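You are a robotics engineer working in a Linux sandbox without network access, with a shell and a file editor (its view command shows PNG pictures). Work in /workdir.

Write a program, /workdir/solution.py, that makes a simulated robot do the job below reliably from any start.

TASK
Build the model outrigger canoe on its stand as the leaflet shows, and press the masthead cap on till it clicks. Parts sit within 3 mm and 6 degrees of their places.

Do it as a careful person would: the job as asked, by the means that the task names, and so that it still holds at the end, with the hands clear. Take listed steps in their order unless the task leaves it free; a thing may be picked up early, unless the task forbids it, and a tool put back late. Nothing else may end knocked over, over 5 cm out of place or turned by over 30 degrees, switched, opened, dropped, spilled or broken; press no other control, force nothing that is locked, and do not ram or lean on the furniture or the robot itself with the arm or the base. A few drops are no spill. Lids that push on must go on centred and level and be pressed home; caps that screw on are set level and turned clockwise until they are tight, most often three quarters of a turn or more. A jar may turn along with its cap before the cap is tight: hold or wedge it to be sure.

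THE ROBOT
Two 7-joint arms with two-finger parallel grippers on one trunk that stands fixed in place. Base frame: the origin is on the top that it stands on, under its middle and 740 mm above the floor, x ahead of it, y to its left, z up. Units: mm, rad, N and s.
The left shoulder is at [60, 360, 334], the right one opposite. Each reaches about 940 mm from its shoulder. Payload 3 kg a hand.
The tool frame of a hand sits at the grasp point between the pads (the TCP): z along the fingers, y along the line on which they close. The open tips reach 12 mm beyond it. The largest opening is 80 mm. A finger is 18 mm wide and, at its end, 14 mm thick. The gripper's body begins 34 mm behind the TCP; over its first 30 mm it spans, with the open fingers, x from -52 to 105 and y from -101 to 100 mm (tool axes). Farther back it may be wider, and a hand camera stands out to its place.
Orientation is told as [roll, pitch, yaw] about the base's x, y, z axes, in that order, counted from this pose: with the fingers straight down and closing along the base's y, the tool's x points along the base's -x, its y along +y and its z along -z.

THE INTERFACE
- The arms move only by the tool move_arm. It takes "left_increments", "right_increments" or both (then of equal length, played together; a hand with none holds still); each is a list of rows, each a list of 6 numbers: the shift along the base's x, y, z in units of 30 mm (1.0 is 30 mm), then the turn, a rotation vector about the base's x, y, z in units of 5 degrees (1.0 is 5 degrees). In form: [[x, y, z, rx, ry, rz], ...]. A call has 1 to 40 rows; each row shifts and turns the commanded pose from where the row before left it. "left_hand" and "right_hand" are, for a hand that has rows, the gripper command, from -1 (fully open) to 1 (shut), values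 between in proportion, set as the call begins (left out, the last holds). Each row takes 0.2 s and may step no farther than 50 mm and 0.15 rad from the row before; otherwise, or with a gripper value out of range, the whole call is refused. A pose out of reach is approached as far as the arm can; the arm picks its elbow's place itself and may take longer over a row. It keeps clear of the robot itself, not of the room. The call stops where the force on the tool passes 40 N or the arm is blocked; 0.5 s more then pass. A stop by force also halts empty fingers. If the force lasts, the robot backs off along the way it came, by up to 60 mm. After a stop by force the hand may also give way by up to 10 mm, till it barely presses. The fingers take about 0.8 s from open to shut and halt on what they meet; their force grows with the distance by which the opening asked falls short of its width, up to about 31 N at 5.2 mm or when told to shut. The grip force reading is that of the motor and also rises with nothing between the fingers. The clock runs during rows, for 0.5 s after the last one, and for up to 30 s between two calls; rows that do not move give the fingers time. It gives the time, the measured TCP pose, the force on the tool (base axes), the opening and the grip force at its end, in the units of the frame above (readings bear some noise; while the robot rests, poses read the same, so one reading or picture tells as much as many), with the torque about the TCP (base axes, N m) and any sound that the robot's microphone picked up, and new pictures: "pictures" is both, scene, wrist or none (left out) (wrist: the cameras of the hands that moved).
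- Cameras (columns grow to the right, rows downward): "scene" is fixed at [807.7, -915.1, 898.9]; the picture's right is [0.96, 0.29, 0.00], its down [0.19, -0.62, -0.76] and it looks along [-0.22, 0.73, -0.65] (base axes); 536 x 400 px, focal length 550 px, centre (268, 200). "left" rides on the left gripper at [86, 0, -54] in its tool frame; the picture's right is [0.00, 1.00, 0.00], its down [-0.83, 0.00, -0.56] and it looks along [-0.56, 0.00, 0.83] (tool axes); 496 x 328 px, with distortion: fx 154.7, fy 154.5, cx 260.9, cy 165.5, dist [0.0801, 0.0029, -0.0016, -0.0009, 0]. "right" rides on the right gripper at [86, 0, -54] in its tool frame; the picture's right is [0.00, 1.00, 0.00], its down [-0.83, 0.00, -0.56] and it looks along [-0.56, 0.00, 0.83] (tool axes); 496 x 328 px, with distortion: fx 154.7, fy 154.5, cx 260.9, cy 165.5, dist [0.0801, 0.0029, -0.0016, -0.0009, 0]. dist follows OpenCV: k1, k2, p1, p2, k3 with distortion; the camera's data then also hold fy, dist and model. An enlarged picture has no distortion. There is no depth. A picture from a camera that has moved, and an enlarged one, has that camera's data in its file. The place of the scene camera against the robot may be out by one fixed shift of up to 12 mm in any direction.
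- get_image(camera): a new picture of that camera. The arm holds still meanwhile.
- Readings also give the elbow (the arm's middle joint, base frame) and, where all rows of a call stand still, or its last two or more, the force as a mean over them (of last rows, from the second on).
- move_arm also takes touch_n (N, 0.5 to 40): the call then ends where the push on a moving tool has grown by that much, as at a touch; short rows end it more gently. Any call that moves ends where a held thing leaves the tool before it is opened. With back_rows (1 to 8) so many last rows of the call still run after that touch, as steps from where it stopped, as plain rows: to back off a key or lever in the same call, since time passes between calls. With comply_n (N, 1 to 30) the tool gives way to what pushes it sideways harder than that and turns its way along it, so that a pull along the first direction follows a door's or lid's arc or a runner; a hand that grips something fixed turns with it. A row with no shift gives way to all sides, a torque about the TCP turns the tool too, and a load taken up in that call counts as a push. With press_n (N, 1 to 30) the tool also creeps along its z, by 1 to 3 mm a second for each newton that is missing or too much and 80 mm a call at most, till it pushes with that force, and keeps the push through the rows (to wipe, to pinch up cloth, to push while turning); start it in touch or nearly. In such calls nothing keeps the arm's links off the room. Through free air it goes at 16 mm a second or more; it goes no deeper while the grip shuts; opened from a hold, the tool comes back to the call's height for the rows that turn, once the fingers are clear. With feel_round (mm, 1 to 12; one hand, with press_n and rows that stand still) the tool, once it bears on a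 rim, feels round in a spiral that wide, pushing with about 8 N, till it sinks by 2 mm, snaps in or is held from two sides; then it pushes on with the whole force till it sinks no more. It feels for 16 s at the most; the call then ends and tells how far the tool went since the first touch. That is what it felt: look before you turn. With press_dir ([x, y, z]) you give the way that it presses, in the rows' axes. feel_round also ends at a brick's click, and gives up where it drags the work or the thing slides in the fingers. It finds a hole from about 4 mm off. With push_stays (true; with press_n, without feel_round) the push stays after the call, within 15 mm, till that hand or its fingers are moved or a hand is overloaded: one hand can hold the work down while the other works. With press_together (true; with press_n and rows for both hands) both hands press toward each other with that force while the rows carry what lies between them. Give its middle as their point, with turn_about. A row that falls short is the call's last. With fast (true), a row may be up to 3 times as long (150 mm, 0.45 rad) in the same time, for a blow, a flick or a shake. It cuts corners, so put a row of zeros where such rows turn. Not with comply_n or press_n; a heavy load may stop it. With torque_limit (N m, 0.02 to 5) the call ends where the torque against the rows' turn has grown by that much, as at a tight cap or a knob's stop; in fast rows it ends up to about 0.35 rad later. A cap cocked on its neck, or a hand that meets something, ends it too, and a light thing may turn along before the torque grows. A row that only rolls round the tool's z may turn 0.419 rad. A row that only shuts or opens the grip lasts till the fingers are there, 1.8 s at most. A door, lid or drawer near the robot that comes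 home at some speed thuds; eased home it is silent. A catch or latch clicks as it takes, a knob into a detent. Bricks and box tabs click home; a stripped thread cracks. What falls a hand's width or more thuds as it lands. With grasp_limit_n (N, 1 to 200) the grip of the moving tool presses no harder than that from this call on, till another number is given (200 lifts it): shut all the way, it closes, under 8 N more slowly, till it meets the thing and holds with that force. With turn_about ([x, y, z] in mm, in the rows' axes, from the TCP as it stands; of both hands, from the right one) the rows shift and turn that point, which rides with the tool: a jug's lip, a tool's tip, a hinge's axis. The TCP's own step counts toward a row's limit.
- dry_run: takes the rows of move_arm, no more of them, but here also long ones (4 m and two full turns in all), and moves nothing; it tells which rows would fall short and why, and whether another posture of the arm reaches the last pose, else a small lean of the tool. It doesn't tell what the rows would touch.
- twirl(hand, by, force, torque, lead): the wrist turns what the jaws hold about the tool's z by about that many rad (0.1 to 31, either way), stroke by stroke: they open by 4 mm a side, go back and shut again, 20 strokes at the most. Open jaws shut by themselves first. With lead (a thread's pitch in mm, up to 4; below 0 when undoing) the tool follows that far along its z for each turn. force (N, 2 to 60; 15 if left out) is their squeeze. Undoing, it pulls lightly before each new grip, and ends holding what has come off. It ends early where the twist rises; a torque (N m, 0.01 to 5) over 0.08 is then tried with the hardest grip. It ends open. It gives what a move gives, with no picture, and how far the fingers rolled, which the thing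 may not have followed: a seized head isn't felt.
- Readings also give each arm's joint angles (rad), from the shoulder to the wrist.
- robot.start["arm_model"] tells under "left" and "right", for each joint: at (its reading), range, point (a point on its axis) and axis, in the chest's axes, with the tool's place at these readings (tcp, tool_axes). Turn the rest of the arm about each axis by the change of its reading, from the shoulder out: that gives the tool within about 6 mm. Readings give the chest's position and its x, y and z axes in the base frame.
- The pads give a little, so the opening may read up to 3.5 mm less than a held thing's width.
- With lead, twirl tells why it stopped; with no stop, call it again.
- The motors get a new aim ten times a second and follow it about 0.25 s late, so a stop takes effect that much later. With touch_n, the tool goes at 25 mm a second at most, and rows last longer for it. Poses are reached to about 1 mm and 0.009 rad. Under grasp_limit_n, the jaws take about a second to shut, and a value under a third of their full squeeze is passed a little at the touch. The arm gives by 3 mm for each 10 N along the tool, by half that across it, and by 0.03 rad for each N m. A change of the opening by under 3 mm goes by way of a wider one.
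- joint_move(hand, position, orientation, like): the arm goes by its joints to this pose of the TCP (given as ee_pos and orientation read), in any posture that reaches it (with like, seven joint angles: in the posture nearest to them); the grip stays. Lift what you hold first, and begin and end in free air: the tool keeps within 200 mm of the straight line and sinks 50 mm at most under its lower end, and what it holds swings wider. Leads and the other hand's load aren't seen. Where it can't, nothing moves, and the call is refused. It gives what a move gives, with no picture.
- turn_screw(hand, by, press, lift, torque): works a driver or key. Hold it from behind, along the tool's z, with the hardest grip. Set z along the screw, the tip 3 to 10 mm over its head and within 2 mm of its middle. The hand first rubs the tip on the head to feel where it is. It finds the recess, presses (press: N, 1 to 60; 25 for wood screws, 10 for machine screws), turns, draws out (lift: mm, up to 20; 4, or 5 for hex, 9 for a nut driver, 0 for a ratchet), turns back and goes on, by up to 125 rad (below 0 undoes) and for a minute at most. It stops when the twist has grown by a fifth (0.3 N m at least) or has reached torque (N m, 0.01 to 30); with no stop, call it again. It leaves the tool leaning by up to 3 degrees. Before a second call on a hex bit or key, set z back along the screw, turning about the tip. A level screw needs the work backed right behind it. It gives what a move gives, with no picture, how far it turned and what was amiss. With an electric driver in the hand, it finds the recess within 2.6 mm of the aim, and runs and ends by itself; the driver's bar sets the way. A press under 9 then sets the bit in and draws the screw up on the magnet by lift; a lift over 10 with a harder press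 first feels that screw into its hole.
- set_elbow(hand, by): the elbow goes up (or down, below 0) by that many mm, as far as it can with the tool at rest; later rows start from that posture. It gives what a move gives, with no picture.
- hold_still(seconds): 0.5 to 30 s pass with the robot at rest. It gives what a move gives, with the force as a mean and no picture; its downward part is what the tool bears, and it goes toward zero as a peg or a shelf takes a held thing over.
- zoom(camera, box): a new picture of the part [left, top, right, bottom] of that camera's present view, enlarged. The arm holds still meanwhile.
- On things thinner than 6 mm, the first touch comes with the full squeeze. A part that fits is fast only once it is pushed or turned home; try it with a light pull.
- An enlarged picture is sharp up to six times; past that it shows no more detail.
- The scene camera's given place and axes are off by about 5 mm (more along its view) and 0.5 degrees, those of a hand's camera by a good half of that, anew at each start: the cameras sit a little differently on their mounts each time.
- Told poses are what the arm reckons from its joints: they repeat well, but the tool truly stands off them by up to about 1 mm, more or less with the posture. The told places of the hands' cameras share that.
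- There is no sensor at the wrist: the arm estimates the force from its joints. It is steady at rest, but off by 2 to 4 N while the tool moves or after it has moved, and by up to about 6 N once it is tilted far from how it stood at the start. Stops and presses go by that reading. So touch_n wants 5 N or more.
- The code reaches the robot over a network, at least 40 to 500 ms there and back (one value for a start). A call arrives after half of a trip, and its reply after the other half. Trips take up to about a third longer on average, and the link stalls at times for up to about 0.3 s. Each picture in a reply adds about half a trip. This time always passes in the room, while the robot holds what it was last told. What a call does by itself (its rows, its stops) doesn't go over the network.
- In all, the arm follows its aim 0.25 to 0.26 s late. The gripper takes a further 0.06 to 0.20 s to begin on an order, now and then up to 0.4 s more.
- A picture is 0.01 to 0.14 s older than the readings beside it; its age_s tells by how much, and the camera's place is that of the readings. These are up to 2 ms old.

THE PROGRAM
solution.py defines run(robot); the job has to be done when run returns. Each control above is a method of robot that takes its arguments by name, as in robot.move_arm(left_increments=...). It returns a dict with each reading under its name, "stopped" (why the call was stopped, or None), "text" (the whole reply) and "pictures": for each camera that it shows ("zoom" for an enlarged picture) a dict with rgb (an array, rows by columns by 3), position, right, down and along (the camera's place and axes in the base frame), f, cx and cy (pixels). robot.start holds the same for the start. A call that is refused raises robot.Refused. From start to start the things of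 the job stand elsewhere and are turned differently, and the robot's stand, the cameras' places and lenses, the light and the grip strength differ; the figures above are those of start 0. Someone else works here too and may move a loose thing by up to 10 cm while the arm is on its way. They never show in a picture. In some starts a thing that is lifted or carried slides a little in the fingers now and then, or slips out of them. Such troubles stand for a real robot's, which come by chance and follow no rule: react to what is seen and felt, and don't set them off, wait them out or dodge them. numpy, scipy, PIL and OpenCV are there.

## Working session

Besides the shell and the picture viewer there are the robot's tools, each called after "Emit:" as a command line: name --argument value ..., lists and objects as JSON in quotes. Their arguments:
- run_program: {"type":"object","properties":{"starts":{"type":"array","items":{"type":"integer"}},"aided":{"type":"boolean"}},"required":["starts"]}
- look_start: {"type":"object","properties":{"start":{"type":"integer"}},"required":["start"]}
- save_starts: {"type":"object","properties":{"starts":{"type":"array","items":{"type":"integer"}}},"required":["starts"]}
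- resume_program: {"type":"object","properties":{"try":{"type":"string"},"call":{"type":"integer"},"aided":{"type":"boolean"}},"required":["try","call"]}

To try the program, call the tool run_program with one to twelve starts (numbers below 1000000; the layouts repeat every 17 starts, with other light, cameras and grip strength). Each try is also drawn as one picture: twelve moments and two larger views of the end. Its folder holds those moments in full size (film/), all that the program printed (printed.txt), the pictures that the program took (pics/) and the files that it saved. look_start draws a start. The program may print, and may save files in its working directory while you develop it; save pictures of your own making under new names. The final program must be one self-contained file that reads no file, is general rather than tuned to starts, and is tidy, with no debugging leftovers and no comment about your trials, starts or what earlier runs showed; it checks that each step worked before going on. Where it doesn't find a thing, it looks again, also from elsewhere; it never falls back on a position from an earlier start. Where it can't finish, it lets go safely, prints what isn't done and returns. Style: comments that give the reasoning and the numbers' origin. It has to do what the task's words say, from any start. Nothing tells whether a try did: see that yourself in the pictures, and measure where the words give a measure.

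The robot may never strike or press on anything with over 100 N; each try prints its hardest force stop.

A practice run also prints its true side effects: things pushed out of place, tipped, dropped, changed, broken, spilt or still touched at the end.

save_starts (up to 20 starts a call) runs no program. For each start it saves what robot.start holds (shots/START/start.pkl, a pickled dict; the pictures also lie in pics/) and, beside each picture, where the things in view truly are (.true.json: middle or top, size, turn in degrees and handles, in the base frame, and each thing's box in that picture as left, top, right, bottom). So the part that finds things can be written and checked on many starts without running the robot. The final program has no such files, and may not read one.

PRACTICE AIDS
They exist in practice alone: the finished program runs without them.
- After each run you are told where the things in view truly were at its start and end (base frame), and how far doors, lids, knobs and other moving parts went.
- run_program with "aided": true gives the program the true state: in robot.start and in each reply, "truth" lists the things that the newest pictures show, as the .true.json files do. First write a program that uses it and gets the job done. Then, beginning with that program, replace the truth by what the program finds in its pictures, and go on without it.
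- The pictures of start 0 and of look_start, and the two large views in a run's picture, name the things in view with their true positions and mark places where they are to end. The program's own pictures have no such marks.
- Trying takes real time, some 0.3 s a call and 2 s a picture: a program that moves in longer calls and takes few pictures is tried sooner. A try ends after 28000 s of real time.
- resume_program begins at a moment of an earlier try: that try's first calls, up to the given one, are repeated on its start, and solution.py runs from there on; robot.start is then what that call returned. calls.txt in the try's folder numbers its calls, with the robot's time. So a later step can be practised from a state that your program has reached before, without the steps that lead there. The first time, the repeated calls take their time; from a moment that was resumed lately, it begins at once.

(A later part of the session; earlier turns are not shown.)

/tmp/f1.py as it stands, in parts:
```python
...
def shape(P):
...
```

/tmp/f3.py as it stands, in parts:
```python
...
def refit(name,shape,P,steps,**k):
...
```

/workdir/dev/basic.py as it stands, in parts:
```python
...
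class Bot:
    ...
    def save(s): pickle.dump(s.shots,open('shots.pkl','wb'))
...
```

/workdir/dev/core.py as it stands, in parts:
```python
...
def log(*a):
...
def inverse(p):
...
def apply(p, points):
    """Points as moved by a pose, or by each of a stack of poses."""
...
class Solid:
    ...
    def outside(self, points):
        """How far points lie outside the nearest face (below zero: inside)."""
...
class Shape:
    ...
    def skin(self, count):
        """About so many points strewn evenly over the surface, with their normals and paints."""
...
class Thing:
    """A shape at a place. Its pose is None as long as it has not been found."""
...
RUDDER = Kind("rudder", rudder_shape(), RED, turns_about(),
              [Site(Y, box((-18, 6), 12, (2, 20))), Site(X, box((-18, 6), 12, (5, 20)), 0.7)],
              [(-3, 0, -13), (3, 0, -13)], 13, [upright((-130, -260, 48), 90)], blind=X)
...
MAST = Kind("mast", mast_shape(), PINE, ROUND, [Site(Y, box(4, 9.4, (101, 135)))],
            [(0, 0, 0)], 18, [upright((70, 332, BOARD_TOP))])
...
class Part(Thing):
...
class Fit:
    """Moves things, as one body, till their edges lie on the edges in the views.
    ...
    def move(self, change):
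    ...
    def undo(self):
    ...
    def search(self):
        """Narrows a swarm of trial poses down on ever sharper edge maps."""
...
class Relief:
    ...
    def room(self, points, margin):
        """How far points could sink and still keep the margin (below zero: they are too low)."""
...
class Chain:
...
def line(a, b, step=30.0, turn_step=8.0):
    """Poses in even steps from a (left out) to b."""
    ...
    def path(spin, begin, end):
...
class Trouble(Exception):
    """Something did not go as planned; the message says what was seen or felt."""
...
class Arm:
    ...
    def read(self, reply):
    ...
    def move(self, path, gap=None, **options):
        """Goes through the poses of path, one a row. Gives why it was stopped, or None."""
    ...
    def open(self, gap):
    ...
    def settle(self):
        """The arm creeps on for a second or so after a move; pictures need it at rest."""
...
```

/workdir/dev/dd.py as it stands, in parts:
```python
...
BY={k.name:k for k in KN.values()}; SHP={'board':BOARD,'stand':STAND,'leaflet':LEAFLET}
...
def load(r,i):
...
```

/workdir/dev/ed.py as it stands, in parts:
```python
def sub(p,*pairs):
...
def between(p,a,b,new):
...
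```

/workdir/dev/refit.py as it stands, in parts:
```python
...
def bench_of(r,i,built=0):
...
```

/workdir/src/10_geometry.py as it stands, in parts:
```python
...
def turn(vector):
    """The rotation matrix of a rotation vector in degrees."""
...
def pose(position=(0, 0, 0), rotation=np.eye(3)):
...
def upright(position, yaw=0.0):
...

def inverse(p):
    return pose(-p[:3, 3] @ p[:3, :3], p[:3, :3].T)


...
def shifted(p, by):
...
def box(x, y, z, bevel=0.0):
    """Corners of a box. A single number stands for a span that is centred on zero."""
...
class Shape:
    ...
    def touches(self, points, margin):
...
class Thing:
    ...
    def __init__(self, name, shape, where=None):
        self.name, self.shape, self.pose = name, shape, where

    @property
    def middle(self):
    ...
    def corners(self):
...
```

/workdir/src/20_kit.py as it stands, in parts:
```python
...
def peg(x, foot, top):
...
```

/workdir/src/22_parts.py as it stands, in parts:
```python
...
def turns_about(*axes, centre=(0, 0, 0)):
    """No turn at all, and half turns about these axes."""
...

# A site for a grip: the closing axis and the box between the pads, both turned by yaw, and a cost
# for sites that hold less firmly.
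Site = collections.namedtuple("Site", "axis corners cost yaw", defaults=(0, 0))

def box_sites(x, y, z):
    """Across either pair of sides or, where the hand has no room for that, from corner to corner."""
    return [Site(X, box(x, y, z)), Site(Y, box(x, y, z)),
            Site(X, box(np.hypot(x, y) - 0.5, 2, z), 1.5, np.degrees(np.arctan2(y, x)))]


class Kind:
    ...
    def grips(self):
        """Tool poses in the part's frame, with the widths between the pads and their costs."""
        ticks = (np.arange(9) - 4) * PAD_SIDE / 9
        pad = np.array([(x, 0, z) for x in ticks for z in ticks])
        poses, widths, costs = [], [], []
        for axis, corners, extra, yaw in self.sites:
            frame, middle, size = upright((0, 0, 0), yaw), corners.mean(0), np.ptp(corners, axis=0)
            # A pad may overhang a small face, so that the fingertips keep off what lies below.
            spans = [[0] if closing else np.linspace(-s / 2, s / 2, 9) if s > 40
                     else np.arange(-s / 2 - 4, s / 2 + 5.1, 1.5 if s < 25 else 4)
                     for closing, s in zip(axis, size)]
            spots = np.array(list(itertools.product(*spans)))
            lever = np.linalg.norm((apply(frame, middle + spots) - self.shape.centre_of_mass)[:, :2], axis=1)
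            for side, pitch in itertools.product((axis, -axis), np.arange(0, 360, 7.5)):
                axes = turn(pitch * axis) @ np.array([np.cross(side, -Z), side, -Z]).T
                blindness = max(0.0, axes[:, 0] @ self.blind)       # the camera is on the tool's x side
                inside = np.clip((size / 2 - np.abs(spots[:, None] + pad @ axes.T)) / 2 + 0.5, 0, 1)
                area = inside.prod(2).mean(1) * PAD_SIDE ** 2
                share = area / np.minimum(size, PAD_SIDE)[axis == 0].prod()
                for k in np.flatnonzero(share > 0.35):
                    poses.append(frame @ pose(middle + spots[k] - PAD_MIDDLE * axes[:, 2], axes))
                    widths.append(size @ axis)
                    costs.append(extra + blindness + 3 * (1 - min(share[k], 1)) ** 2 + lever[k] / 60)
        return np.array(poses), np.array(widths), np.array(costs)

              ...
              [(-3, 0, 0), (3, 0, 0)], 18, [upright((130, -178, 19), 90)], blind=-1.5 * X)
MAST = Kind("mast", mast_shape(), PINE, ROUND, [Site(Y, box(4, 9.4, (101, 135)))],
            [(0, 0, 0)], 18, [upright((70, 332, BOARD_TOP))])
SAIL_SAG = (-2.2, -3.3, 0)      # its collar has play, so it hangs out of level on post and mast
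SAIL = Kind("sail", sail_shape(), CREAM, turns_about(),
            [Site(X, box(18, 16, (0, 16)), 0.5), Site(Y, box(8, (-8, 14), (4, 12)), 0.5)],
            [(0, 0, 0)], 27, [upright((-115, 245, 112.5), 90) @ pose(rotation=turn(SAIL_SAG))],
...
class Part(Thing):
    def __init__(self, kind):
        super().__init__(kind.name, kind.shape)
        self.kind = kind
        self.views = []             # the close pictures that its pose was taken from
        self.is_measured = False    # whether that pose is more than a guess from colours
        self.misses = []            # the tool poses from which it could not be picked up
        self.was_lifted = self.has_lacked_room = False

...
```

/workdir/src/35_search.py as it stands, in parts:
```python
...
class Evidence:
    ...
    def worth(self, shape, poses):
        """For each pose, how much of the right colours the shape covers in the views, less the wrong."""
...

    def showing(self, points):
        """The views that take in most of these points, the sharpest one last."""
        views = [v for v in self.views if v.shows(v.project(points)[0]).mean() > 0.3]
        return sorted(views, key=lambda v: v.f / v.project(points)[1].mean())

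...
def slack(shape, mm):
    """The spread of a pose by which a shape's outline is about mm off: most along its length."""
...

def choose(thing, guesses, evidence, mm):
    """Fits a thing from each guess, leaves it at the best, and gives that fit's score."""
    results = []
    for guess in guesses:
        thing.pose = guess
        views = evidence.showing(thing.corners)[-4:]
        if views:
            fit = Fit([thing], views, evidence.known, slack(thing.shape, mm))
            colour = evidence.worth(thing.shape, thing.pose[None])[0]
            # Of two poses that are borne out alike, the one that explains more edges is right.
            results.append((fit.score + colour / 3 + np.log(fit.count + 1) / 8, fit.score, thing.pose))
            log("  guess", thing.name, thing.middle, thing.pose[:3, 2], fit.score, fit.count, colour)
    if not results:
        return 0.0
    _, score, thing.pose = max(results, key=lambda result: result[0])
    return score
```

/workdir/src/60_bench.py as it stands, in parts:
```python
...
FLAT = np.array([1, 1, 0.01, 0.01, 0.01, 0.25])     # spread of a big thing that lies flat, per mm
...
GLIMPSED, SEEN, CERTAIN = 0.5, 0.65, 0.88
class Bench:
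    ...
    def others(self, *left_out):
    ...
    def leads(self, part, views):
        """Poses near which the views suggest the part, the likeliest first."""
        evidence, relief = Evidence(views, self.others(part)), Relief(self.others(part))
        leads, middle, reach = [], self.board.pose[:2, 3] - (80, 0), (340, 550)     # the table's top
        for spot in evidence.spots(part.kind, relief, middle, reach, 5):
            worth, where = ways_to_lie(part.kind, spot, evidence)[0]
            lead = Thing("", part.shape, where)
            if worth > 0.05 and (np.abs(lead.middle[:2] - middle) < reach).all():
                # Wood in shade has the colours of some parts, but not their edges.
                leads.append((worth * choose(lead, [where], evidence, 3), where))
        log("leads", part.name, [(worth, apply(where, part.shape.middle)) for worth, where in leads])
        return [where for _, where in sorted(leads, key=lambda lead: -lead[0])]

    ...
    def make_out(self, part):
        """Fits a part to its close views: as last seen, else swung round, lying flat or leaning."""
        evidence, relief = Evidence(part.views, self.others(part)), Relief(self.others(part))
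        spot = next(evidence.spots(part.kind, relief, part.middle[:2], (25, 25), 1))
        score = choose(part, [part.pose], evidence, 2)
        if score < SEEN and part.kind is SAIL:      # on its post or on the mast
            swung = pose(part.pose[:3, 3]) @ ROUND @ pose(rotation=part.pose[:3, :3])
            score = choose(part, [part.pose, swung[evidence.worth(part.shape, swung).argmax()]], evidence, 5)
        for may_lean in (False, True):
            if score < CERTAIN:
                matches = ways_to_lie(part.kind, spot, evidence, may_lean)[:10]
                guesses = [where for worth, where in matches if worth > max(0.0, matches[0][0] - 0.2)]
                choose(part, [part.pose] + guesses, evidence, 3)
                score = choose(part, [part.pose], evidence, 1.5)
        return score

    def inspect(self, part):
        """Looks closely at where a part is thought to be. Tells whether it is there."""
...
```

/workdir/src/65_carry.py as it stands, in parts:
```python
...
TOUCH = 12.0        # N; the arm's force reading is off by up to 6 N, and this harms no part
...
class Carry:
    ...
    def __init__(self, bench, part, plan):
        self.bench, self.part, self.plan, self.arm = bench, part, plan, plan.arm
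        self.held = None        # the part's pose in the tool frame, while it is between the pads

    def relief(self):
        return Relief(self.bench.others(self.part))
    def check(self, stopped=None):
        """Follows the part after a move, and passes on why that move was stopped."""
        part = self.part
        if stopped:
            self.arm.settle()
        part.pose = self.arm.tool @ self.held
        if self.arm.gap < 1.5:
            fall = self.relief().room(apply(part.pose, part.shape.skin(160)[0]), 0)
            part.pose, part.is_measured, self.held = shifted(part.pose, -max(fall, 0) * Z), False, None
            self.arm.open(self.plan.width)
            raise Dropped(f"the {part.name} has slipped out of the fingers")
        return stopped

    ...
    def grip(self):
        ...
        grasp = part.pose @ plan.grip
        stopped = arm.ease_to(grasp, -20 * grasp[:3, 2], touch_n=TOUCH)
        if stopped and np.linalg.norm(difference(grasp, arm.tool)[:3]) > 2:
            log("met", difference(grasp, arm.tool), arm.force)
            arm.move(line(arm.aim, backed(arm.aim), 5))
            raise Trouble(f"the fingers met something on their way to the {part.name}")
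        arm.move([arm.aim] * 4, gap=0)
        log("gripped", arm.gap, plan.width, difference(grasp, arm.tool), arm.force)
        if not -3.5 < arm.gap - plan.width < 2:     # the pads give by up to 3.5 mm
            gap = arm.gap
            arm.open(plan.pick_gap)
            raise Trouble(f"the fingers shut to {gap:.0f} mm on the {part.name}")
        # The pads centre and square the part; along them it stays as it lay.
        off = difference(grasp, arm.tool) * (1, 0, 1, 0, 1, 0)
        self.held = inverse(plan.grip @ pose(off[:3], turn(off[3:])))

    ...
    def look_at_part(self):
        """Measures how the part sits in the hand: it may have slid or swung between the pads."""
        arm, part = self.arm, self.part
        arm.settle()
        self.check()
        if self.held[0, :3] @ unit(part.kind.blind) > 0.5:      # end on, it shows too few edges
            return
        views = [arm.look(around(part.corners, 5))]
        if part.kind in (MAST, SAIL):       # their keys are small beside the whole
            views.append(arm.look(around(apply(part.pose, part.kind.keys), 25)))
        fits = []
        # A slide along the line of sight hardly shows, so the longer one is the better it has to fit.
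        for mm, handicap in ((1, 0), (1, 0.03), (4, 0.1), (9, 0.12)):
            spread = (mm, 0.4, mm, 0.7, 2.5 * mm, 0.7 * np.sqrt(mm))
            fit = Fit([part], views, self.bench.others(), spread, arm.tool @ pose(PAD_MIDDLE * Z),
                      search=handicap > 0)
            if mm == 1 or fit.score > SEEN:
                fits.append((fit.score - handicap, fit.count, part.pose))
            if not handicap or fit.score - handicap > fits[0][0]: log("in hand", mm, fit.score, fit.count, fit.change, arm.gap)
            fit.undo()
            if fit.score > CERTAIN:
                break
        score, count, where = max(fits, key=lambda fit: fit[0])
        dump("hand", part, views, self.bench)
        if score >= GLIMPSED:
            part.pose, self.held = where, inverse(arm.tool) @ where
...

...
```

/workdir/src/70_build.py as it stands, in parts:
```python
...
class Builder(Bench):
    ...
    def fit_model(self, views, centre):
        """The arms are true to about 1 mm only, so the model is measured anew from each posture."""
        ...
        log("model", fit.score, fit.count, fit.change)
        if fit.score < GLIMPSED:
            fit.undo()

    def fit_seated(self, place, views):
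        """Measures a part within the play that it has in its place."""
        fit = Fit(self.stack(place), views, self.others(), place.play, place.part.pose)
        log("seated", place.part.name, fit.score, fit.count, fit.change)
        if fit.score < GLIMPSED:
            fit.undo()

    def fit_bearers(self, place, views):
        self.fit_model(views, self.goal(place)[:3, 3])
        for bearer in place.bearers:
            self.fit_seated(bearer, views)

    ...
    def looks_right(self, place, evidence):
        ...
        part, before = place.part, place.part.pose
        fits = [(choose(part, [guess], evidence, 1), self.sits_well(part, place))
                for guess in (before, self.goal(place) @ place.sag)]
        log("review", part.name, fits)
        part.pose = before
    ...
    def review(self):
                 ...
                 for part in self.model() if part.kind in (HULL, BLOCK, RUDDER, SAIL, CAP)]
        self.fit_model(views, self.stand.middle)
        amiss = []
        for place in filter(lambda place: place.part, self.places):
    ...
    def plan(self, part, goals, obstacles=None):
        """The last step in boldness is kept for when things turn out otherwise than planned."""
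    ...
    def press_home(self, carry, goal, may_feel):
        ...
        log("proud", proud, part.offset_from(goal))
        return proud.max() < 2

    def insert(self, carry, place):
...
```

```bash
cd /workdir && sed -n '/===== mast [0-9]/,$p' runs/020_start13/log.txt | grep -vE "guess|^seated|^sits (hull|float|boom|seat|rudder|tiller|mast b)|^review" | head -n 62 | cut -c1-190
```

```text
===== mast 1014.40 cpu 105 rss 410
inspect mast 0.97 (625.3 342.3 92.4) (0.00 0.00 1.00) (-0.14 0.06 0.05)
   # 81 inspect
plan left mast cost 0.09 grip (0.00 0.00 132.0) 9.40 25.40 25.40 [-60.00 (-0.12 -0.09 -0.00)] [-60.11 (-0.04 -0.03 0.00)] high 230.34 caution 1 legs 1 1 tries 1 1
ready 0.96 128 (-0.08 0.34 0.39 0.03 0.03 0.22)
   # 82 ready
  eased (-0.18 0.13 0.25) (-0.23 0.19 -0.01) (0.65 -0.84 -0.41)
gripped 8.40 9.40 (0.20 -0.09 -0.15 -0.23 0.19 -0.01) (-0.40 -0.40 1.10)
in hand 1 0.96 146 (0.31 0.44 -0.01 0.30 0.03 -0.02) 8.40
   # 83 hand
   ! 1057.10 stopped in row 14 (left hand): the held thing left the tool; the commanded pose is now the measured one None
TROUBLE the mast has slipped out of the fingers
inspect mast 0.69 (629.9 151.2 39.2) (-0.07 0.92 -0.39) (-107.4 44.2 34.8)
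   # 84 inspect
inspect mast 0.89 (626.2 165.6 37.3) (-0.09 0.91 -0.40) (-108.5 43.3 34.9)
   # 85 inspect
model 0.86 1507 (-0.12 0.27 -0.60 0.05 -0.01 -0.02)
   # 86 review
stock sail 0.38
stock mast 0.22
stock cap 0.44
===== mast 1130.10 cpu 118 rss 410
inspect mast 0.89 (626.3 165.3 37.5) (-0.08 0.91 -0.40) (-109.2 39.1 32.2)
   # 87 inspect
plan left mast cost 3.04 grip (9.00 0.00 113.0) 9.40 25.40 25.40 [-84.69 (-0.00 -23.5 -0.00)] [-120.24 (-0.05 90.0 -0.00)] high 211.33 caution 1 legs 1 1 tries 8 102
ready 0.94 99 (0.25 0.48 0.46 0.35 0.05 -0.40)
   # 88 ready
  eased (0.40 0.06 -0.11) (-0.36 -0.29 0.02) (-0.81 0.59 0.33)
gripped 8.80 9.40 (-0.03 0.39 0.13 -0.36 -0.29 0.02) (-0.10 0.80 1.00)
in hand 1 0.58 148 (0.39 0.25 0.19 -0.08 -0.18 -0.14) 8.80
in hand 9 0.77 122 (-13.8 0.02 -5.05 -0.02 4.16 -0.37) 8.80
   # 89 hand
in hand 1 0.83 162 (-0.61 0.03 0.22 -0.04 0.63 0.01) 8.80
   # 90 hand
model 0.71 169 (-0.16 0.11 -0.02 -0.00 -0.00 0.04)
   # 91 mate
in hand 1 0.82 171 (-0.49 0.02 0.25 -0.04 -0.11 -0.04) 8.80
   # 92 hand
  eased (0.12 0.01 0.21) (-0.17 -0.13 -0.13) (-2.62 0.03 -6.84)
down (0.22 -0.20 -3.99) (2.80 0.70 19.6)
in hand 1 0.71 126 (-0.04 0.04 -0.01 -0.00 0.25 -0.02) 8.40
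in hand 9 0.89 94 (-13.6 -0.07 -1.61 -0.01 2.49 -0.18) 8.40
   # 93 hand
proud (-17.2) [17.45 2.45]
   ! 1207.20  thud
inspect mast 0.86 (603.5 64.8 55.0) (0.99 0.03 0.12) (0.43 83.2 3.29)
   # 94 inspect
inspect mast 0.91 (604.0 71.0 60.3) (1.00 -0.04 0.06) (4.66 86.2 1.60)
   # 95 inspect
TROUBLE the mast does not sit as it should
===== mast 1242.20 cpu 124 rss 410
inspect mast 0.88 (604.3 68.5 61.3) (1.00 0.01 0.05) (2.43 87.3 3.42)
   # 96 inspect
TROUBLE the hand has no room to grip the mast
model 0.85 1319 (0.04 0.03 0.40 -0.04 0.02 -0.13)
   # 97 review
stock sail 0.38
stock mast 0.00
stock cap 0.45
===== mast 1286.50 cpu 136 rss 410
inspect mast 0.91 (603.6 69.3 61.7) (1.00 -0.02 0.04) (3.76 87.9 2.27)
   # 98 inspect
```

```bash
cd /workdir && python3 dev/dd.py 020_start13 88 89 90 92 93 2>&1 | tail -n 3
```

```text
(no output)
```

View /workdir/pics/a.png

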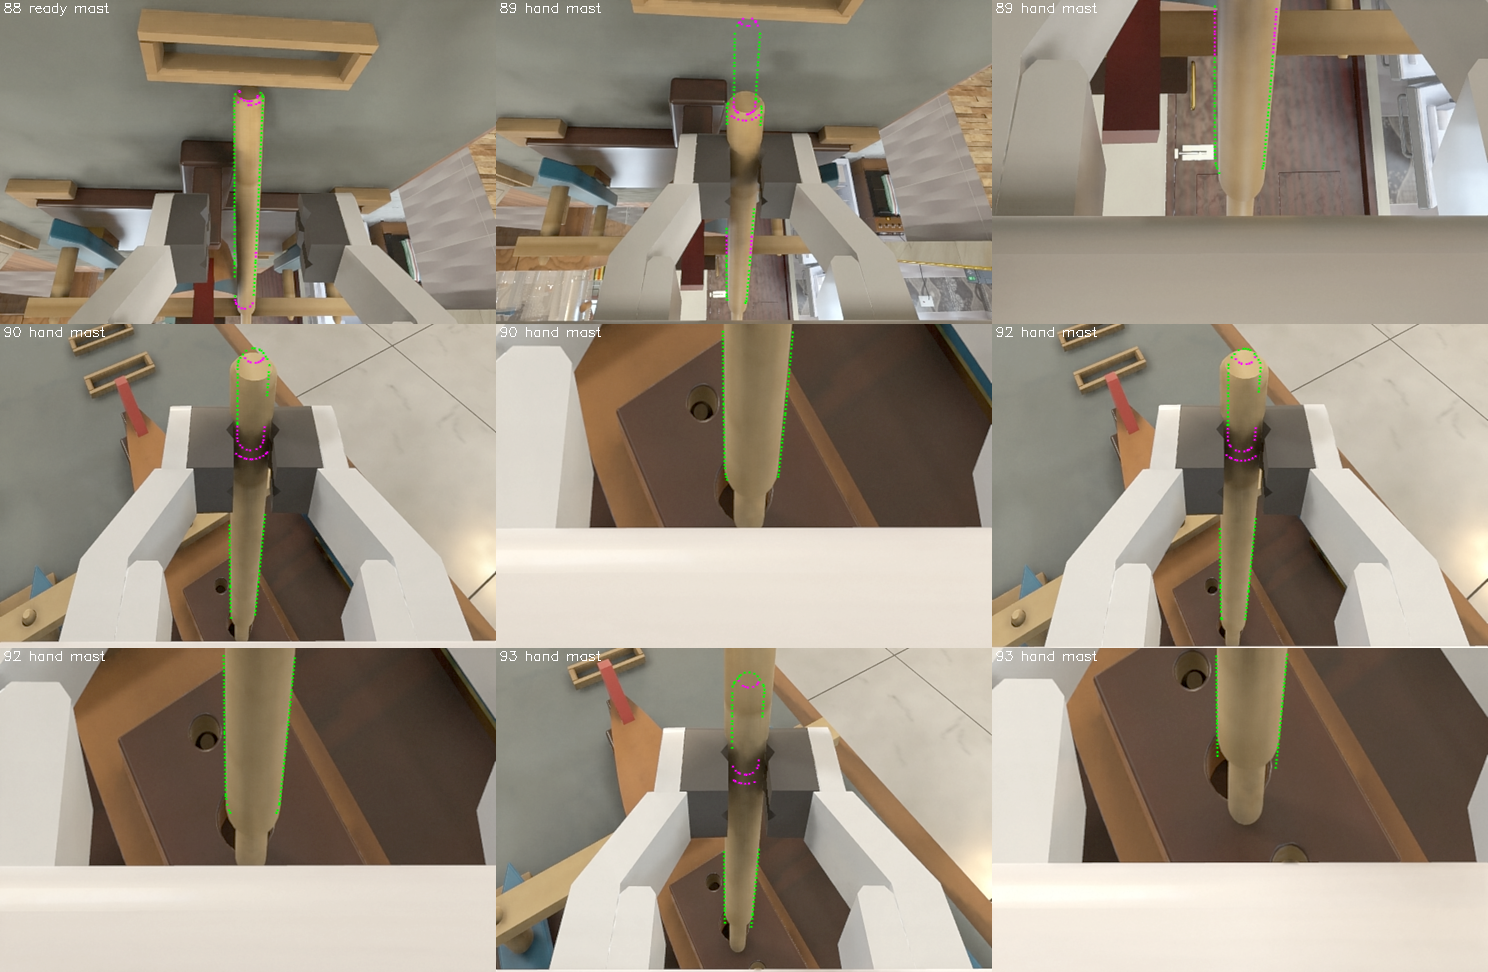

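```bash
cd /workdir && sed -n '/FORCED/,$p' runs/020_start1/log.txt | grep -E "^inspect|FORCED|#.*inspect" | head -n 8 | cut -c1-150; grep -E "^inspect|#.*inspect" runs/020_start13/log.txt | tail -n 8 | cut -c1-130; sed -n '/^class Shape/,/^class Thing/p' src/10_geometry.py; cat /tmp/t10.py; python3 - <<'EOF'
from PIL import Image
a=Image.open('/workdir/runs/020_start1/film.png').crop((0,600,1280,1000)); b=Image.open('/workdir/runs/020_start13/film.png').crop((0,600,1280,1000))
c=Image.new('RGB',(1280,800)); c.paste(a,(0,0)); c.paste(b,(0,400)); c.save('/workdir/pics/a.png')
EOF
```

```text
FORCED DROP sail (515.4 93.5 222.4)
inspect sail 0.57 (541.1 77.5 29.5) (0.90 -0.38 0.20) (70.0 43.9 58.0)
   # 86 inspect
inspect sail 0.69 (539.3 82.9 44.6) (0.83 -0.33 0.45) (55.5 37.6 60.4)
   # 87 inspect
inspect sail 0.91 (533.4 86.7 57.9) (0.73 -0.28 0.62) (44.5 31.9 61.6)
   # 89 inspect
inspect sail 0.91 (533.1 86.5 58.0) (0.73 -0.28 0.62) (44.5 31.9 61.6)
inspect mast 0.89 (604.1 68.4 62.9) (1.00 -0.01 0.02) (3.40 88.8 2.24)
   # 99 inspect
inspect mast 0.90 (603.4 68.5 63.2) (1.00 -0.01 0.02) (3.38 88.9 2.37)
   # 100 inspect
inspect mast 0.93 (604.0 68.2 64.7) (1.00 -0.02 0.03) (2.30 88.5 0.80)
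   # 102 inspect
inspect mast 0.94 (603.4 67.4 65.7) (1.00 -0.01 0.01) (0.73 89.2 -0.02)
   # 103 inspect
class Shape:
    def __init__(self, solids, mouths=(), rounding=0.4, crease=50):
        self.solids = [Solid(paint, points) for paint, points in solids]
        self.rounding = rounding        # the radius to which the edges are sanded
        edges = [edge for s in self.solids for edge in s.edges]
        paints = [s.paint for s in self.solids for _ in s.edges]
        outer = len(edges)
        for outline, normal in mouths:
            for a, b in zip(outline, np.roll(outline, 1, 0)):
                edges.append((a, b, normal, unit(outline.mean(0) - (a + b) / 2)))
                paints.append(self.solids[0].paint)
        self.edges, self.edge_paint = np.array(edges), np.array(paints)
        self.is_mouth = np.arange(len(edges)) >= outer
        # Facets that meet at a smaller angle than crease are bevels or stand for a round surface.
        self.is_crease = (self.edges[:, 2] * self.edges[:, 3]).sum(1) < np.cos(np.radians(crease))
        points = np.vstack([s.points for s in self.solids])
        self.corners = points[ConvexHull(points).vertices]
        self.middle = (points.min(0) + points.max(0)) / 2
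        self.radius = np.linalg.norm(points - self.middle, axis=1).max()
        self.centre_of_mass = np.average([s.centre for s in self.solids], 0,
                                         [s.volume for s in self.solids])

    @functools.lru_cache(maxsize=None)
    def skin(self, count):
        """About so many points strewn evenly over the surface, with their normals and paints."""
        random = np.random.default_rng(0)
        triangles = np.vstack([s.triangles for s in self.solids])
        normals = np.vstack([s.normals for s in self.solids])
        paints = np.array([s.paint for s in self.solids for _ in s.normals])
        areas = np.linalg.norm(np.cross(*(triangles[:, k] - triangles[:, 0] for k in (1, 2))), axis=1)
        pick = np.searchsorted(np.cumsum(areas) / areas.sum(), (np.arange(count) + 0.5) / count)
        points = (random.dirichlet((1, 1, 1), count)[..., None] * triangles[pick]).sum(1)
        bare = np.all([s.outside(points + 0.05 * normals[pick]) > 0 for s in self.solids], 0)
        return points[bare], normals[pick][bare], paints[pick][bare]

    def resting(self, rotation):
        """The pose in which, so turned, it lies on level ground with its middle over the origin."""
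        return pose(-(rotation @ self.middle) * (1, 1, 0) - (self.corners @ rotation[2]).min() * Z, rotation)

    def touches(self, points, margin):
        for solid in self.solids:
            low, high = solid.points.min(0) - margin, solid.points.max(0) + margin
            if (solid.outside(points[((points > low) & (points < high)).all(1)]) < margin).any():
                return True
        return False


class Thing:
exec(open('/tmp/t4.py').read().split("if __name__")[0])
core.log=lambda *a:None
def aside(b,part):
    spots=[upright(sp,y) for sp in b.free_spots(part) for y in range(0,360,30)]
    for rest in part.kind.rests:
        q=b.plan(part,spots@part.shape.resting(rest))
        if q: return q
if sys.argv[1]=='c':
  for n in range(17):
    b=builder(n,0); b.locate=lambda p:None
    for p in b.parts: p.is_measured=p.kind in(SAIL,MAST,RUDDER,TILLER,BOOM)
    def la(p): q=aside(b,p); print(n,p.name,q and (round(q.cost,1),q.goal[:3,3]-b.board.pose[:3,3]))
    b.lay_aside=la; b.clear_ground()
else:
  rng=np.random.default_rng(int(sys.argv[1])); res=collections.Counter(); t0=time.time()
  while time.time()-t0<float(sys.argv[2]):
    n=int(rng.integers(17)); upto,kind=[(1,FLOAT),(5,SEAT),(6,BLOCK),(11,CAP)][rng.integers(4)]
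    b=builder(n,upto); part=[p for p in b.loose() if p.kind is kind][-1]; R=Relief(b.others(part))
    a=rng.uniform(0,6.28); c=part.middle*(1,1,0)+rng.uniform(40,100)*np.array([np.cos(a),np.sin(a),0]); sk=np.vstack([kind.shape.skin(400)[0],kind.shape.corners])
    p=upright(c,turn_of(part.pose[:3,:3])[2]+rng.uniform(-30,30))@kind.shape.resting(np.eye(3)); h=R.under(apply(p,sk),6)
    if np.ptp(h)>1 or h.max()>13 or apply(p,sk)[:,0].max()>b.board.pose[0,3]+195: continue
    part.pose=shifted(p,h.max()*Z); t=time.time()
    pl=b.plan(part,np.concatenate([b.goal(q)@kind.twins for q in b.places if q.kind is kind]))
    r='ok' if pl else 'aside' if aside(b,part) else 'STUCK'; res[kind.name,r]+=1
    if r=='STUCK': print(n,kind.name,(part.middle-b.board.pose[:3,3]).round(),turn_of(p[:3,:3])[2].round(),round(time.time()-t))
  print(sorted(res.items()))
```

View /workdir/pics/a.png

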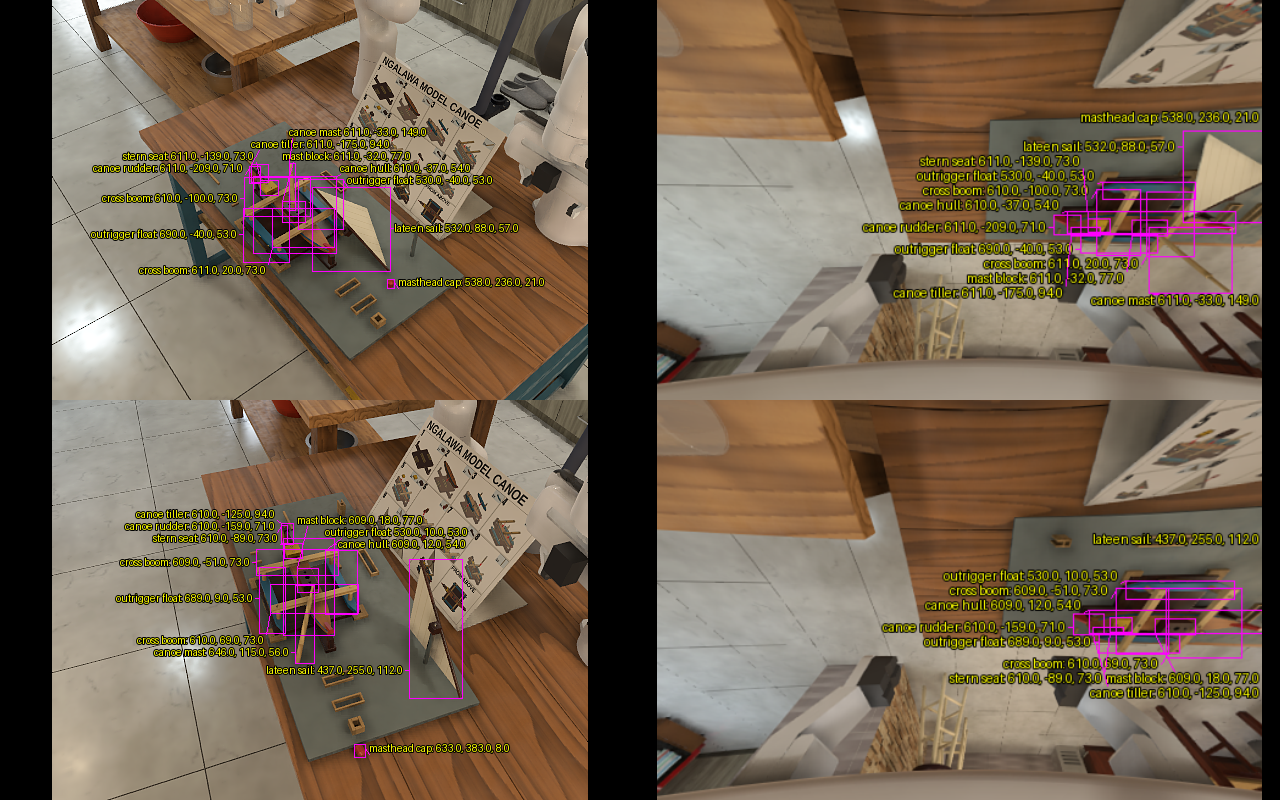

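```bash
cd /workdir && cat > /tmp/g1.py <<'EOF'
import glob,re
for f in sorted(glob.glob('/workdir/runs/0(19|20)*'.replace('(19|20)','[12][90]')+'/log.txt')):
    g=None; out=[]; pr=[]
    for l in open(f):
        if l.startswith('====='): name=l.split()[1]
        if l.startswith('gripped'): g=float(l.split()[1])
        if l.startswith('in hand') and g:
            d=float(l.split()[-1])-g
            if abs(d)>0.5: out.append((name,round(d,1)))
        if l.startswith('proud'):
            v=[float(x) for x in re.search(r'\((.*?)\)',l).group(1).split()]
            if min(v)<-1.5: pr.append((name,min(v)))
    if out or pr: print(f.split('/')[-2],out,'proud',pr)
EOF
python3 /tmp/g1.py 2>&1 | tail -n 20 | cut -c1-250
cat > /tmp/p1.py <<'EOF'
exec(open('/workdir/dev/refit.py').read())
def depth(t,T):
    pts=t.shape.skin(160)[0]; k=t.kind
    pts=pts[(np.linalg.norm(pts[:,None]-k.keys,axis=2)>k.depth+5).all(1)] if k in (MAST,RUDDER) else pts
    P=apply(t.pose,pts); best=(-P[:,2].min(),'table')
    for o in T:
        if o is t: continue
        q=apply(inverse(o.pose),P); best=max(best,(max(-s.outside(q).min() for s in o.shape.solids),o.name))
    return best
res=collections.defaultdict(list)
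for r in sorted(glob.glob('/workdir/runs/020_*')+glob.glob('/workdir/runs/019_*')):
    L=open(r+'/log.txt').read().split('\n')
    for a,b in zip(L,L[1:]):
        if a.startswith('inspect'):
            s=float(a.split('(')[0].split()[-1])
            if s>=.65:
                i=int(b.split()[1]); d=pickle.load(open(f'{r}/d{i:03d}.pkl','rb')); T=[]
                for n,p in d['things']:
                    t=Part(BY[n]) if n in BY else Thing(n,SHP[n]); t.pose=p; T.append(t)
                t=T[d['which']]; dp,w=depth(t,T); res[t.name].append(dp)
                if dp>1.8 and 'start10' not in r: print(r[-11:],i,t.name,s,round(dp,1),w)
print({k:(len(v),np.percentile(v,[50,90]).round(1).tolist()) for k,v in res.items()})
EOF
python3 /tmp/p1.py 2>&1 | tail -n 50
```

```text
019_start50 [] proud [('seat', -1.63)]
020_start10 [('float', -0.6), ('float', -0.6), ('float', -0.6)] proud [('seat', -6.48), ('boom', -7.08), ('boom', -15.1), ('boom', -264.7)]
020_start13 [] proud [('mast', -17.2)]
020_start14 [('mast', -3.9), ('mast', -3.9), ('mast', -3.9), ('mast', -3.9), ('mast', -3.9), ('mast', -3.9), ('mast', -3.9), ('mast', -3.6)] proud [('rudder', -1.74)]
020_start16 [] proud [('seat', -2.21)]
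020_start3 [('mast', -0.6), ('mast', -0.6), ('mast', -0.6)] proud []
020_start5 [('mast', -3.5), ('mast', -3.5), ('mast', -3.5), ('mast', -3.5), ('mast', -3.5), ('mast', -3.5)] proud []
019_start38 81 tiller 0.92 2.2 rudder
019_start38 104 cap 0.97 1.9 mast
019_start42 103 cap 0.92 2.1 mast
019_start46 103 cap 0.94 2.3 mast
019_start50 47 boom 0.98 2.1 float
019_start50 82 tiller 0.91 2.2 rudder
019_start53 41 boom 0.98 2.0 float
/020_start0 44 boom 0.98 1.9 float
/020_start0 108 cap 0.97 2.1 mast
/020_start1 87 sail 0.69 2.8 boom
020_start11 102 tiller 0.89 2.0 rudder
020_start11 125 cap 0.96 2.2 mast
020_start13 48 boom 0.98 2.0 float
020_start13 84 mast 0.69 5.0 board
020_start13 85 mast 0.89 5.6 board
020_start13 87 mast 0.89 5.9 board
020_start13 94 mast 0.86 15.7 hull
020_start13 95 mast 0.91 12.2 hull
020_start13 96 mast 0.88 11.3 hull
020_start13 98 mast 0.91 11.3 hull
020_start13 99 mast 0.89 10.0 hull
020_start13 100 mast 0.9 9.8 hull
020_start13 102 mast 0.93 8.1 hull
020_start13 103 mast 0.94 7.1 hull
020_start14 58 mast block 0.79 1.9 table
020_start14 90 tiller 0.92 2.1 rudder
020_start14 119 cap 0.97 2.0 mast
020_start15 107 cap 0.97 2.4 mast
/020_start3 38 boom 0.98 1.8 float
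/020_start3 107 cap 0.96 2.1 mast
/020_start7 52 boom 0.98 2.3 float
/020_start7 84 tiller 0.9 2.0 rudder
{'hull': (48, [-0.1, 0.4]), 'float': (88, [0.3, 0.8]), 'boom': (95, [0.7, 1.9]), 'seat': (46, [0.7, 1.2]), 'mast block': (43, [0.6, 1.2]), 'rudder': (42, [-0.3, 0.3]), 'tiller': (38, [0.9, 2.0]), 'mast': (46, [-2.3, 9.9]), 'sail': (41, [-1.9, -0.9]), 'cap': (40, [0.9, 2.1])}
```

```bash
cd /workdir && cat > /tmp/e3.py <<'EOF'
import sys; sys.path.insert(0,'/workdir/dev')
from ed import *
sub('10_geometry.py','''def inverse(p):
    return pose(-p[:3, 3] @ p[:3, :3], p[:3, :3].T)
''','''inverse = np.linalg.inv     # with a transpose, rounding errors would treble from fit to fit
''')
sub('22_parts.py',
'''# A site for a grip: the closing axis and the box between the pads, both turned by yaw, and a cost
# for sites that hold less firmly.
Site = collections.namedtuple("Site", "axis corners cost yaw", defaults=(0, 0))''',
'''# A site for a grip: the closing axis, the box between the pads, a cost for sites that hold less
# firmly, and the rotation vector by which axis and box are turned.
Site = collections.namedtuple("Site", "axis corners cost slant", defaults=(0, (0, 0, 0)))''',
'np.degrees(np.arctan2(y, x)))]','np.degrees(np.arctan2(y, x)) * Z)]',
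'''        for axis, corners, extra, yaw in self.sites:
            frame, middle, size = upright((0, 0, 0), yaw), corners''','''        for axis, corners, extra, slant in self.sites:
            frame, middle, size = pose(rotation=turn(slant)), corners''',
'''                axes = turn(pitch * axis) @ np.array([np.cross(side, -Z), side, -Z]).T
''','''                along = turn(pitch * axis) @ np.roll(axis, 1)
                axes = np.array([np.cross(side, along), side, along]).T
''',
'''blindness = max(0.0, axes[:, 0] @ self.blind)       # the''','''blindness = max(0.0, apply(frame, axes[:, 0]) @ self.blind)     # the''',
'''ROUND, [Site(Y, box(4, 9.4, (101, 135)))],
            [(0, 0, 0)]''','''ROUND,
            [Site(Y, box(4, 9.4, (101, 135))), Site(Y, box(4, 9.8, (5, 101)), 1.5)],
            [(0, 0, 0)]''',
'''Site(Y, box(8, (-8, 14), (4, 12)), 0.5)],''','''Site(Y, box(8, (-8, 14), (4, 12)), 0.5),
             Site(Y, box((-125, 115), (8, 14), (4.3, 8.3)), 4, 37.3 * Y)],       # collar twice, yard''')
sub('35_search.py',
'''    def showing(self, points):''','''    def rules_out(self, part):
        """Whether a part would be sunk into the table or into something else, deeper than any peg."""
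        points = part.shape.skin(160)[0]
        free = (np.linalg.norm(points[:, None] - part.kind.keys, axis=2) > part.kind.depth + 5).all(1)
        points = apply(part.pose, points[free | (part.kind not in (MAST, RUDDER))])
        return points[:, 2].min() < -4 or any(thing.shape.touches(apply(inverse(thing.pose), points), -4)
                                              for thing in self.known if thing.is_measured)

    def showing(self, points):''')
sub('65_carry.py',
'''        self.held = None        # the part's pose in the tool frame, while it is between the pads
''','''        self.held = None        # the part's pose in the tool frame, while it is between the pads
        self.gap = None         # the opening that the fingers shut to
''',
'''        part = self.part
        if stopped:
            self.arm.settle()
        part.pose = self.arm.tool @ self.held
        if self.arm.gap < 1.5:
            fall = self.relief().room(apply(part.pose, part.shape.skin(160)[0]), 0)
            part.pose, part.is_measured, self.held = shifted(part.pose, -max(fall, 0) * Z), False, None
            self.arm.open(self.plan.width)
''','''        arm, part = self.arm, self.part
        if stopped:
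            arm.settle()
        part.pose = arm.tool @ self.held
        if arm.gap < self.gap - 2:
            fall = -max(0, self.relief().room(apply(part.pose, part.shape.skin(160)[0]), 0)) * Z
            part.pose, part.is_measured, self.held = shifted(part.pose, fall), False, None
            if arm.gap > 1.5:       # the fingers have caught it by a thinner place
                arm.move(line(arm.aim, shifted(arm.aim, fall), 3), touch_n=TOUCH / 2)
            arm.open(self.plan.width)
''',
'''        if not -3.5 < arm.gap - plan.width < 2:     # the pads give by up to 3.5 mm
            gap = arm.gap
            arm.open(plan.pick_gap)
            raise Trouble(f"the fingers shut to {gap:.0f}''','''        self.gap = arm.gap
        if not -3.5 < self.gap - plan.width < 2:    # the pads give by up to 3.5 mm
            arm.open(plan.pick_gap)
            raise Trouble(f"the fingers shut to {self.gap:.0f}''')
sub('70_build.py','''        return proud.max() < 2
''','''        return -4 < proud.min() and proud.max() < 2
''')
EOF
python3 /tmp/e3.py; sed -n '/^def board_shape/,/^def hull_shape/p' src/20_kit.py
```

```text
def board_shape():
    pine = fence((-120, -60), (12.8, 80.8), 4, (12, 20))                # hull's cradle
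    for y in (225, 280):                                                # floats' cradles
        pine += fence((65, y), (50.8, 12.8), 4, (12, 20))
    pine += fence((70, 332), (11, 11), 5, (12, 32))                     # mast's cup
    pine += [box((x - 3.5, x + 3.5), (-317, -238), (12, 19)) for x in (16, 124)]    # booms' rails
    pine += [box((120, 140), (y - 3, y + 3), (12, 19)) for y in (-185, -150)]       # tiller's rails
    pine += [box((-137, -123), (-267, -253), (12, 48))]                             # rudder's rest
    pine += [box((-130 + 3.5 * s, -130 + 7 * s), (-280, -267), (12, 48)) for s in (-1, 1)]
    for s, t in itertools.product((-1, 1), repeat=2):                   # corners round the stand
        pine += [box((55 + 75 * s, 55 + 109 * s), (85.6 * t, 97.6 * t), (12, 20)),
                 box((55 + 97 * s, 55 + 109 * s), (63.6 * t, 85.6 * t), (12, 20))]
    post = [lathe([(11, 12), (11, 112)], (-115, 245)),
            lathe([(5.4, 112), (5.4, 129), (3, 132)], (-115, 245))]
    return Shape([(GREY, box(340, 720, (0, BOARD_TOP)))] + [(GREY, p) for p in post]
                 + [(PINE, p) for p in pine])


def leaflet_shape():
    return Shape([(CREAM, plate([(0, 0), (-3, 0), (-137, 263), (-134, 265)], (-210, 210))),
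                  (CREAM, box((-193, -3), 420, (0, 2)))])


def stand_shape():
    """The origin is on top of the plate, in the middle of the hull's slot."""
    dark = [box(170, 193, (-12, 0), 1), box(320, 24, (-12, 0), 1)]
    dark += [box((146 * s, 156 * s), 10, (0, 30), 0.5) for s in (-1, 1)]
    brass = fence((0, 0), (80.8, 12.8), 4, (0, 8))
    for y in (-80, 80):
        brass += fence((0, y), (50.8, 12.8), 4, (0, 8))
    return Shape([(DARK, p) for p in dark] + [(BRASS, p) for p in brass])


def hull_shape():
```

```bash
cd /workdir && cat > /tmp/e4.py <<'EOF'
import sys; sys.path.insert(0,'/workdir/dev')
from ed import *
between('35_search.py','    def rules_out','    def showing',
'''    def rules_out(self, part):
        """Whether a part would be sunk into the table or into something else, by more than a peg is."""
        points = part.shape.skin(160)[0]
        off_keys = np.linalg.norm(points[:, None] - part.kind.keys, axis=2).min(1) > part.kind.depth + 5
        points = apply(part.pose, points[off_keys])
        return (points[:, 2] < -4).any() or any(thing.shape.touches(apply(inverse(thing.pose), points), -4)
                                                for thing in self.known if thing.is_measured)

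''')
between('35_search.py','def choose(',None,
'''def choose(part, guesses, evidence, mm, is_bare=True):
    """Fits a part from each guess, leaves it at the best, and gives that fit's score."""
    results = []
    for guess in guesses:
        part.pose = guess
        views = evidence.showing(part.corners)[-4:]
        if views:
            fit = Fit([part], views, evidence.known, slack(part.shape, mm))
            score = fit.score - 0.35 * (is_bare and evidence.rules_out(part))
            colour = evidence.worth(part.shape, part.pose[None])[0]
            # Of two poses that are borne out alike, the one that explains more edges is right.
            results.append((score + colour / 3 + np.log(fit.count + 1) / 8, score, part.pose))
            log("  guess", part.name, part.middle, part.pose[:3, 2], score, fit.count, colour)
    if not results:
        return 0.0
    _, score, part.pose = max(results, key=lambda result: result[0])
    return score


''')
sub('10_geometry.py','''        self.name, self.shape, self.pose = name, shape, where
''','''        self.name, self.shape, self.pose = name, shape, where
        self.is_measured = True     # whether the pose is more than a guess from colours
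''')
sub('22_parts.py','''        self.is_measured = False    # whether that pose is more than a guess from colours
''','','self.was_lifted = self.has_lacked_room = False','self.is_measured = self.was_lifted = self.has_lacked_room = False')
sub('60_bench.py','''            lead = Thing("", part.shape, where)
            if worth > 0.05 and (np.abs(lead.middle[:2] - middle) < reach).all():''','''            if worth > 0.05 and (np.abs(apply(where, part.shape.middle)[:2] - middle) < reach).all():''',
'choose(lead, [where]','choose(Part(part.kind), [where]',
'''                score = choose(part, [part.pose], evidence, 1.5)
''','''                score = choose(part, [part.pose], evidence, 1.5)
        if part.kind is MAST:       # its shaft looks the same either way round
            score = choose(part, part.pose @ turns_about(X, centre=67.5 * Z), evidence, 1.5)
''')
sub('70_build.py','choose(part, [guess], evidence, 1), self','choose(part, [guess], evidence, 1, is_bare=False), self',
'''        if fit.score < GLIMPSED:
            fit.undo()

    def fit_seated''','''        if fit.score < GLIMPSED:
            fit.undo()
        return fit.score >= GLIMPSED

    def follow_board(self, views):
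        """Finds the board again after a push, with all that is on it."""
        load = [part for part in self.parts if part.pose is not None and part.corners[:, 2].min() > 9]
        fit = Fit([self.board, self.stand] + load, views, self.others(), 10 * FLAT)
        log("followed", fit.score, fit.count, fit.change)
        if fit.score < GLIMPSED:
            fit.undo()
            raise Trouble("the model is not where it was")

    def fit_seated''',
'''        self.fit_model(views, self.stand.middle)
''','''        if not self.fit_model(views, self.stand.middle):
            self.follow_board(views)
''')
EOF
python3 /tmp/e4.py; ./build.sh; grep -nE "#.*review" runs/020_start10/log.txt | head -3; cat > /tmp/m2.py <<'EOF'
exec(open('/workdir/dev/refit.py').read())
core.log=lambda *a:None
r=sys.argv[1]
for i in map(int,sys.argv[2:]):
    b,t,V=bench_of(r,i)
    for p in b.parts: p.is_measured=True
    t.views=V; t0=time.time(); s=b.make_out(t); print(i,t.name,round(s,2),t.middle.round(),t.pose[:3,2].round(2),round(time.time()-t0))
EOF
(python3 /tmp/m2.py 020_start13 81 84 85 87 2>&1 | tail -n 6 > /tmp/a.txt & python3 /tmp/m2.py 020_start13 94 95 96 103 2>&1 | tail -n 6; wait; cat /tmp/a.txt)
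```

```text
1919:   # 127 review
2233:   # 185 review
2579:   # 216 review
94 mast 0.8 [610.  67.  87.] [ 1.   -0.03 -0.01] 1
95 mast 0.42 [660.  98.  33.] [-0.29 -0.94  0.19] 2
96 mast 0.74 [647. 115.  55.] [ 0.48  0.75 -0.45] 2
103 mast 0.57 [641. 125.  32.] [0.76 0.65 0.02] 2
81 mast 0.97 [625. 342.  92.] [0. 0. 1.] 0
84 mast 0.69 [627. 155.  44.] [-0.09  0.91 -0.41] 1
85 mast 0.93 [629. 141.  49.] [ 0.09 -0.91  0.41] 2
87 mast 0.94 [629. 141.  49.] [ 0.09 -0.91  0.41] 2
```

```bash
cd /workdir && cat > /tmp/g2.py <<'EOF'
import glob,collections,numpy as np
res=collections.defaultdict(list)
for f in sorted(glob.glob('/workdir/runs/0[12][90]*/log.txt')):
    if '010_' in f or 'start10' in f: continue
    L=open(f).read().split('\n')
    for a,b,c in zip(L,L[1:],L[2:]):
        if b.startswith('inspect') and 'guess' in a:
            h=b.split('(')[0].split(); s=float(h[-1])
            if s>=.65: res[' '.join(h[1:-1])].append((float(a.split()[-1]),s,f.split('/')[-2][1:3]+'/'+f.split('/')[-2][9:]+'#'+c.split()[1]))
for k,v in res.items(): print(k,np.median([x[0] for x in v]),sorted(v)[:11 if k=='mast' else 3])
EOF
python3 /tmp/g2.py 2>&1 | tail -n 12
```

```text
hull 0.58 [(0.4, 0.88, '19/38#4'), (0.47, 0.97, '20/7#13'), (0.48, 0.87, '19/38#7')]
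float 0.575 [(0.47, 0.97, '20/16#20'), (0.52, 0.95, '20/16#14'), (0.53, 0.87, '19/42#18')]
boom 0.5 [(0.37, 0.98, '19/46#37'), (0.4, 0.99, '19/46#44'), (0.41, 0.96, '19/46#105')]
seat 0.71 [(0.69, 0.96, '20/11#45'), (0.69, 0.98, '19/38#55'), (0.69, 0.98, '20/1#50')]
mast block 0.16 [(0.0, 0.67, '19/40#56'), (0.0, 0.88, '20/3#61'), (0.0, 0.9, '19/50#66')]
rudder 0.30000000000000004 [(0.21, 0.96, '20/11#89'), (0.22, 0.95, '20/14#76'), (0.22, 0.96, '19/50#74')]
tiller 0.515 [(0.34, 0.91, '20/9#84'), (0.36, 0.93, '20/3#84'), (0.37, 0.88, '20/13#80')]
mast 0.21 [(0.0, 0.86, '20/13#94'), (0.0, 0.88, '20/13#96'), (0.0, 0.89, '20/13#99'), (0.0, 0.9, '20/13#100'), (0.0, 0.91, '20/13#95'), (0.0, 0.91, '20/13#98'), (0.0, 0.93, '20/13#102'), (0.0, 0.94, '20/13#103'), (0.13, 0.94, '19/46#81'), (0.14, 0.96, '19/46#88'), (0.14, 0.96, '20/9#85')]
sail 0.22 [(0.17, 0.93, '19/46#96'), (0.18, 0.94, '20/15#94'), (0.18, 0.95, '19/50#98')]
cap 0.48 [(0.42, 0.96, '19/46#97'), (0.43, 0.92, '20/5#2'), (0.44, 0.94, '20/11#119')]
```

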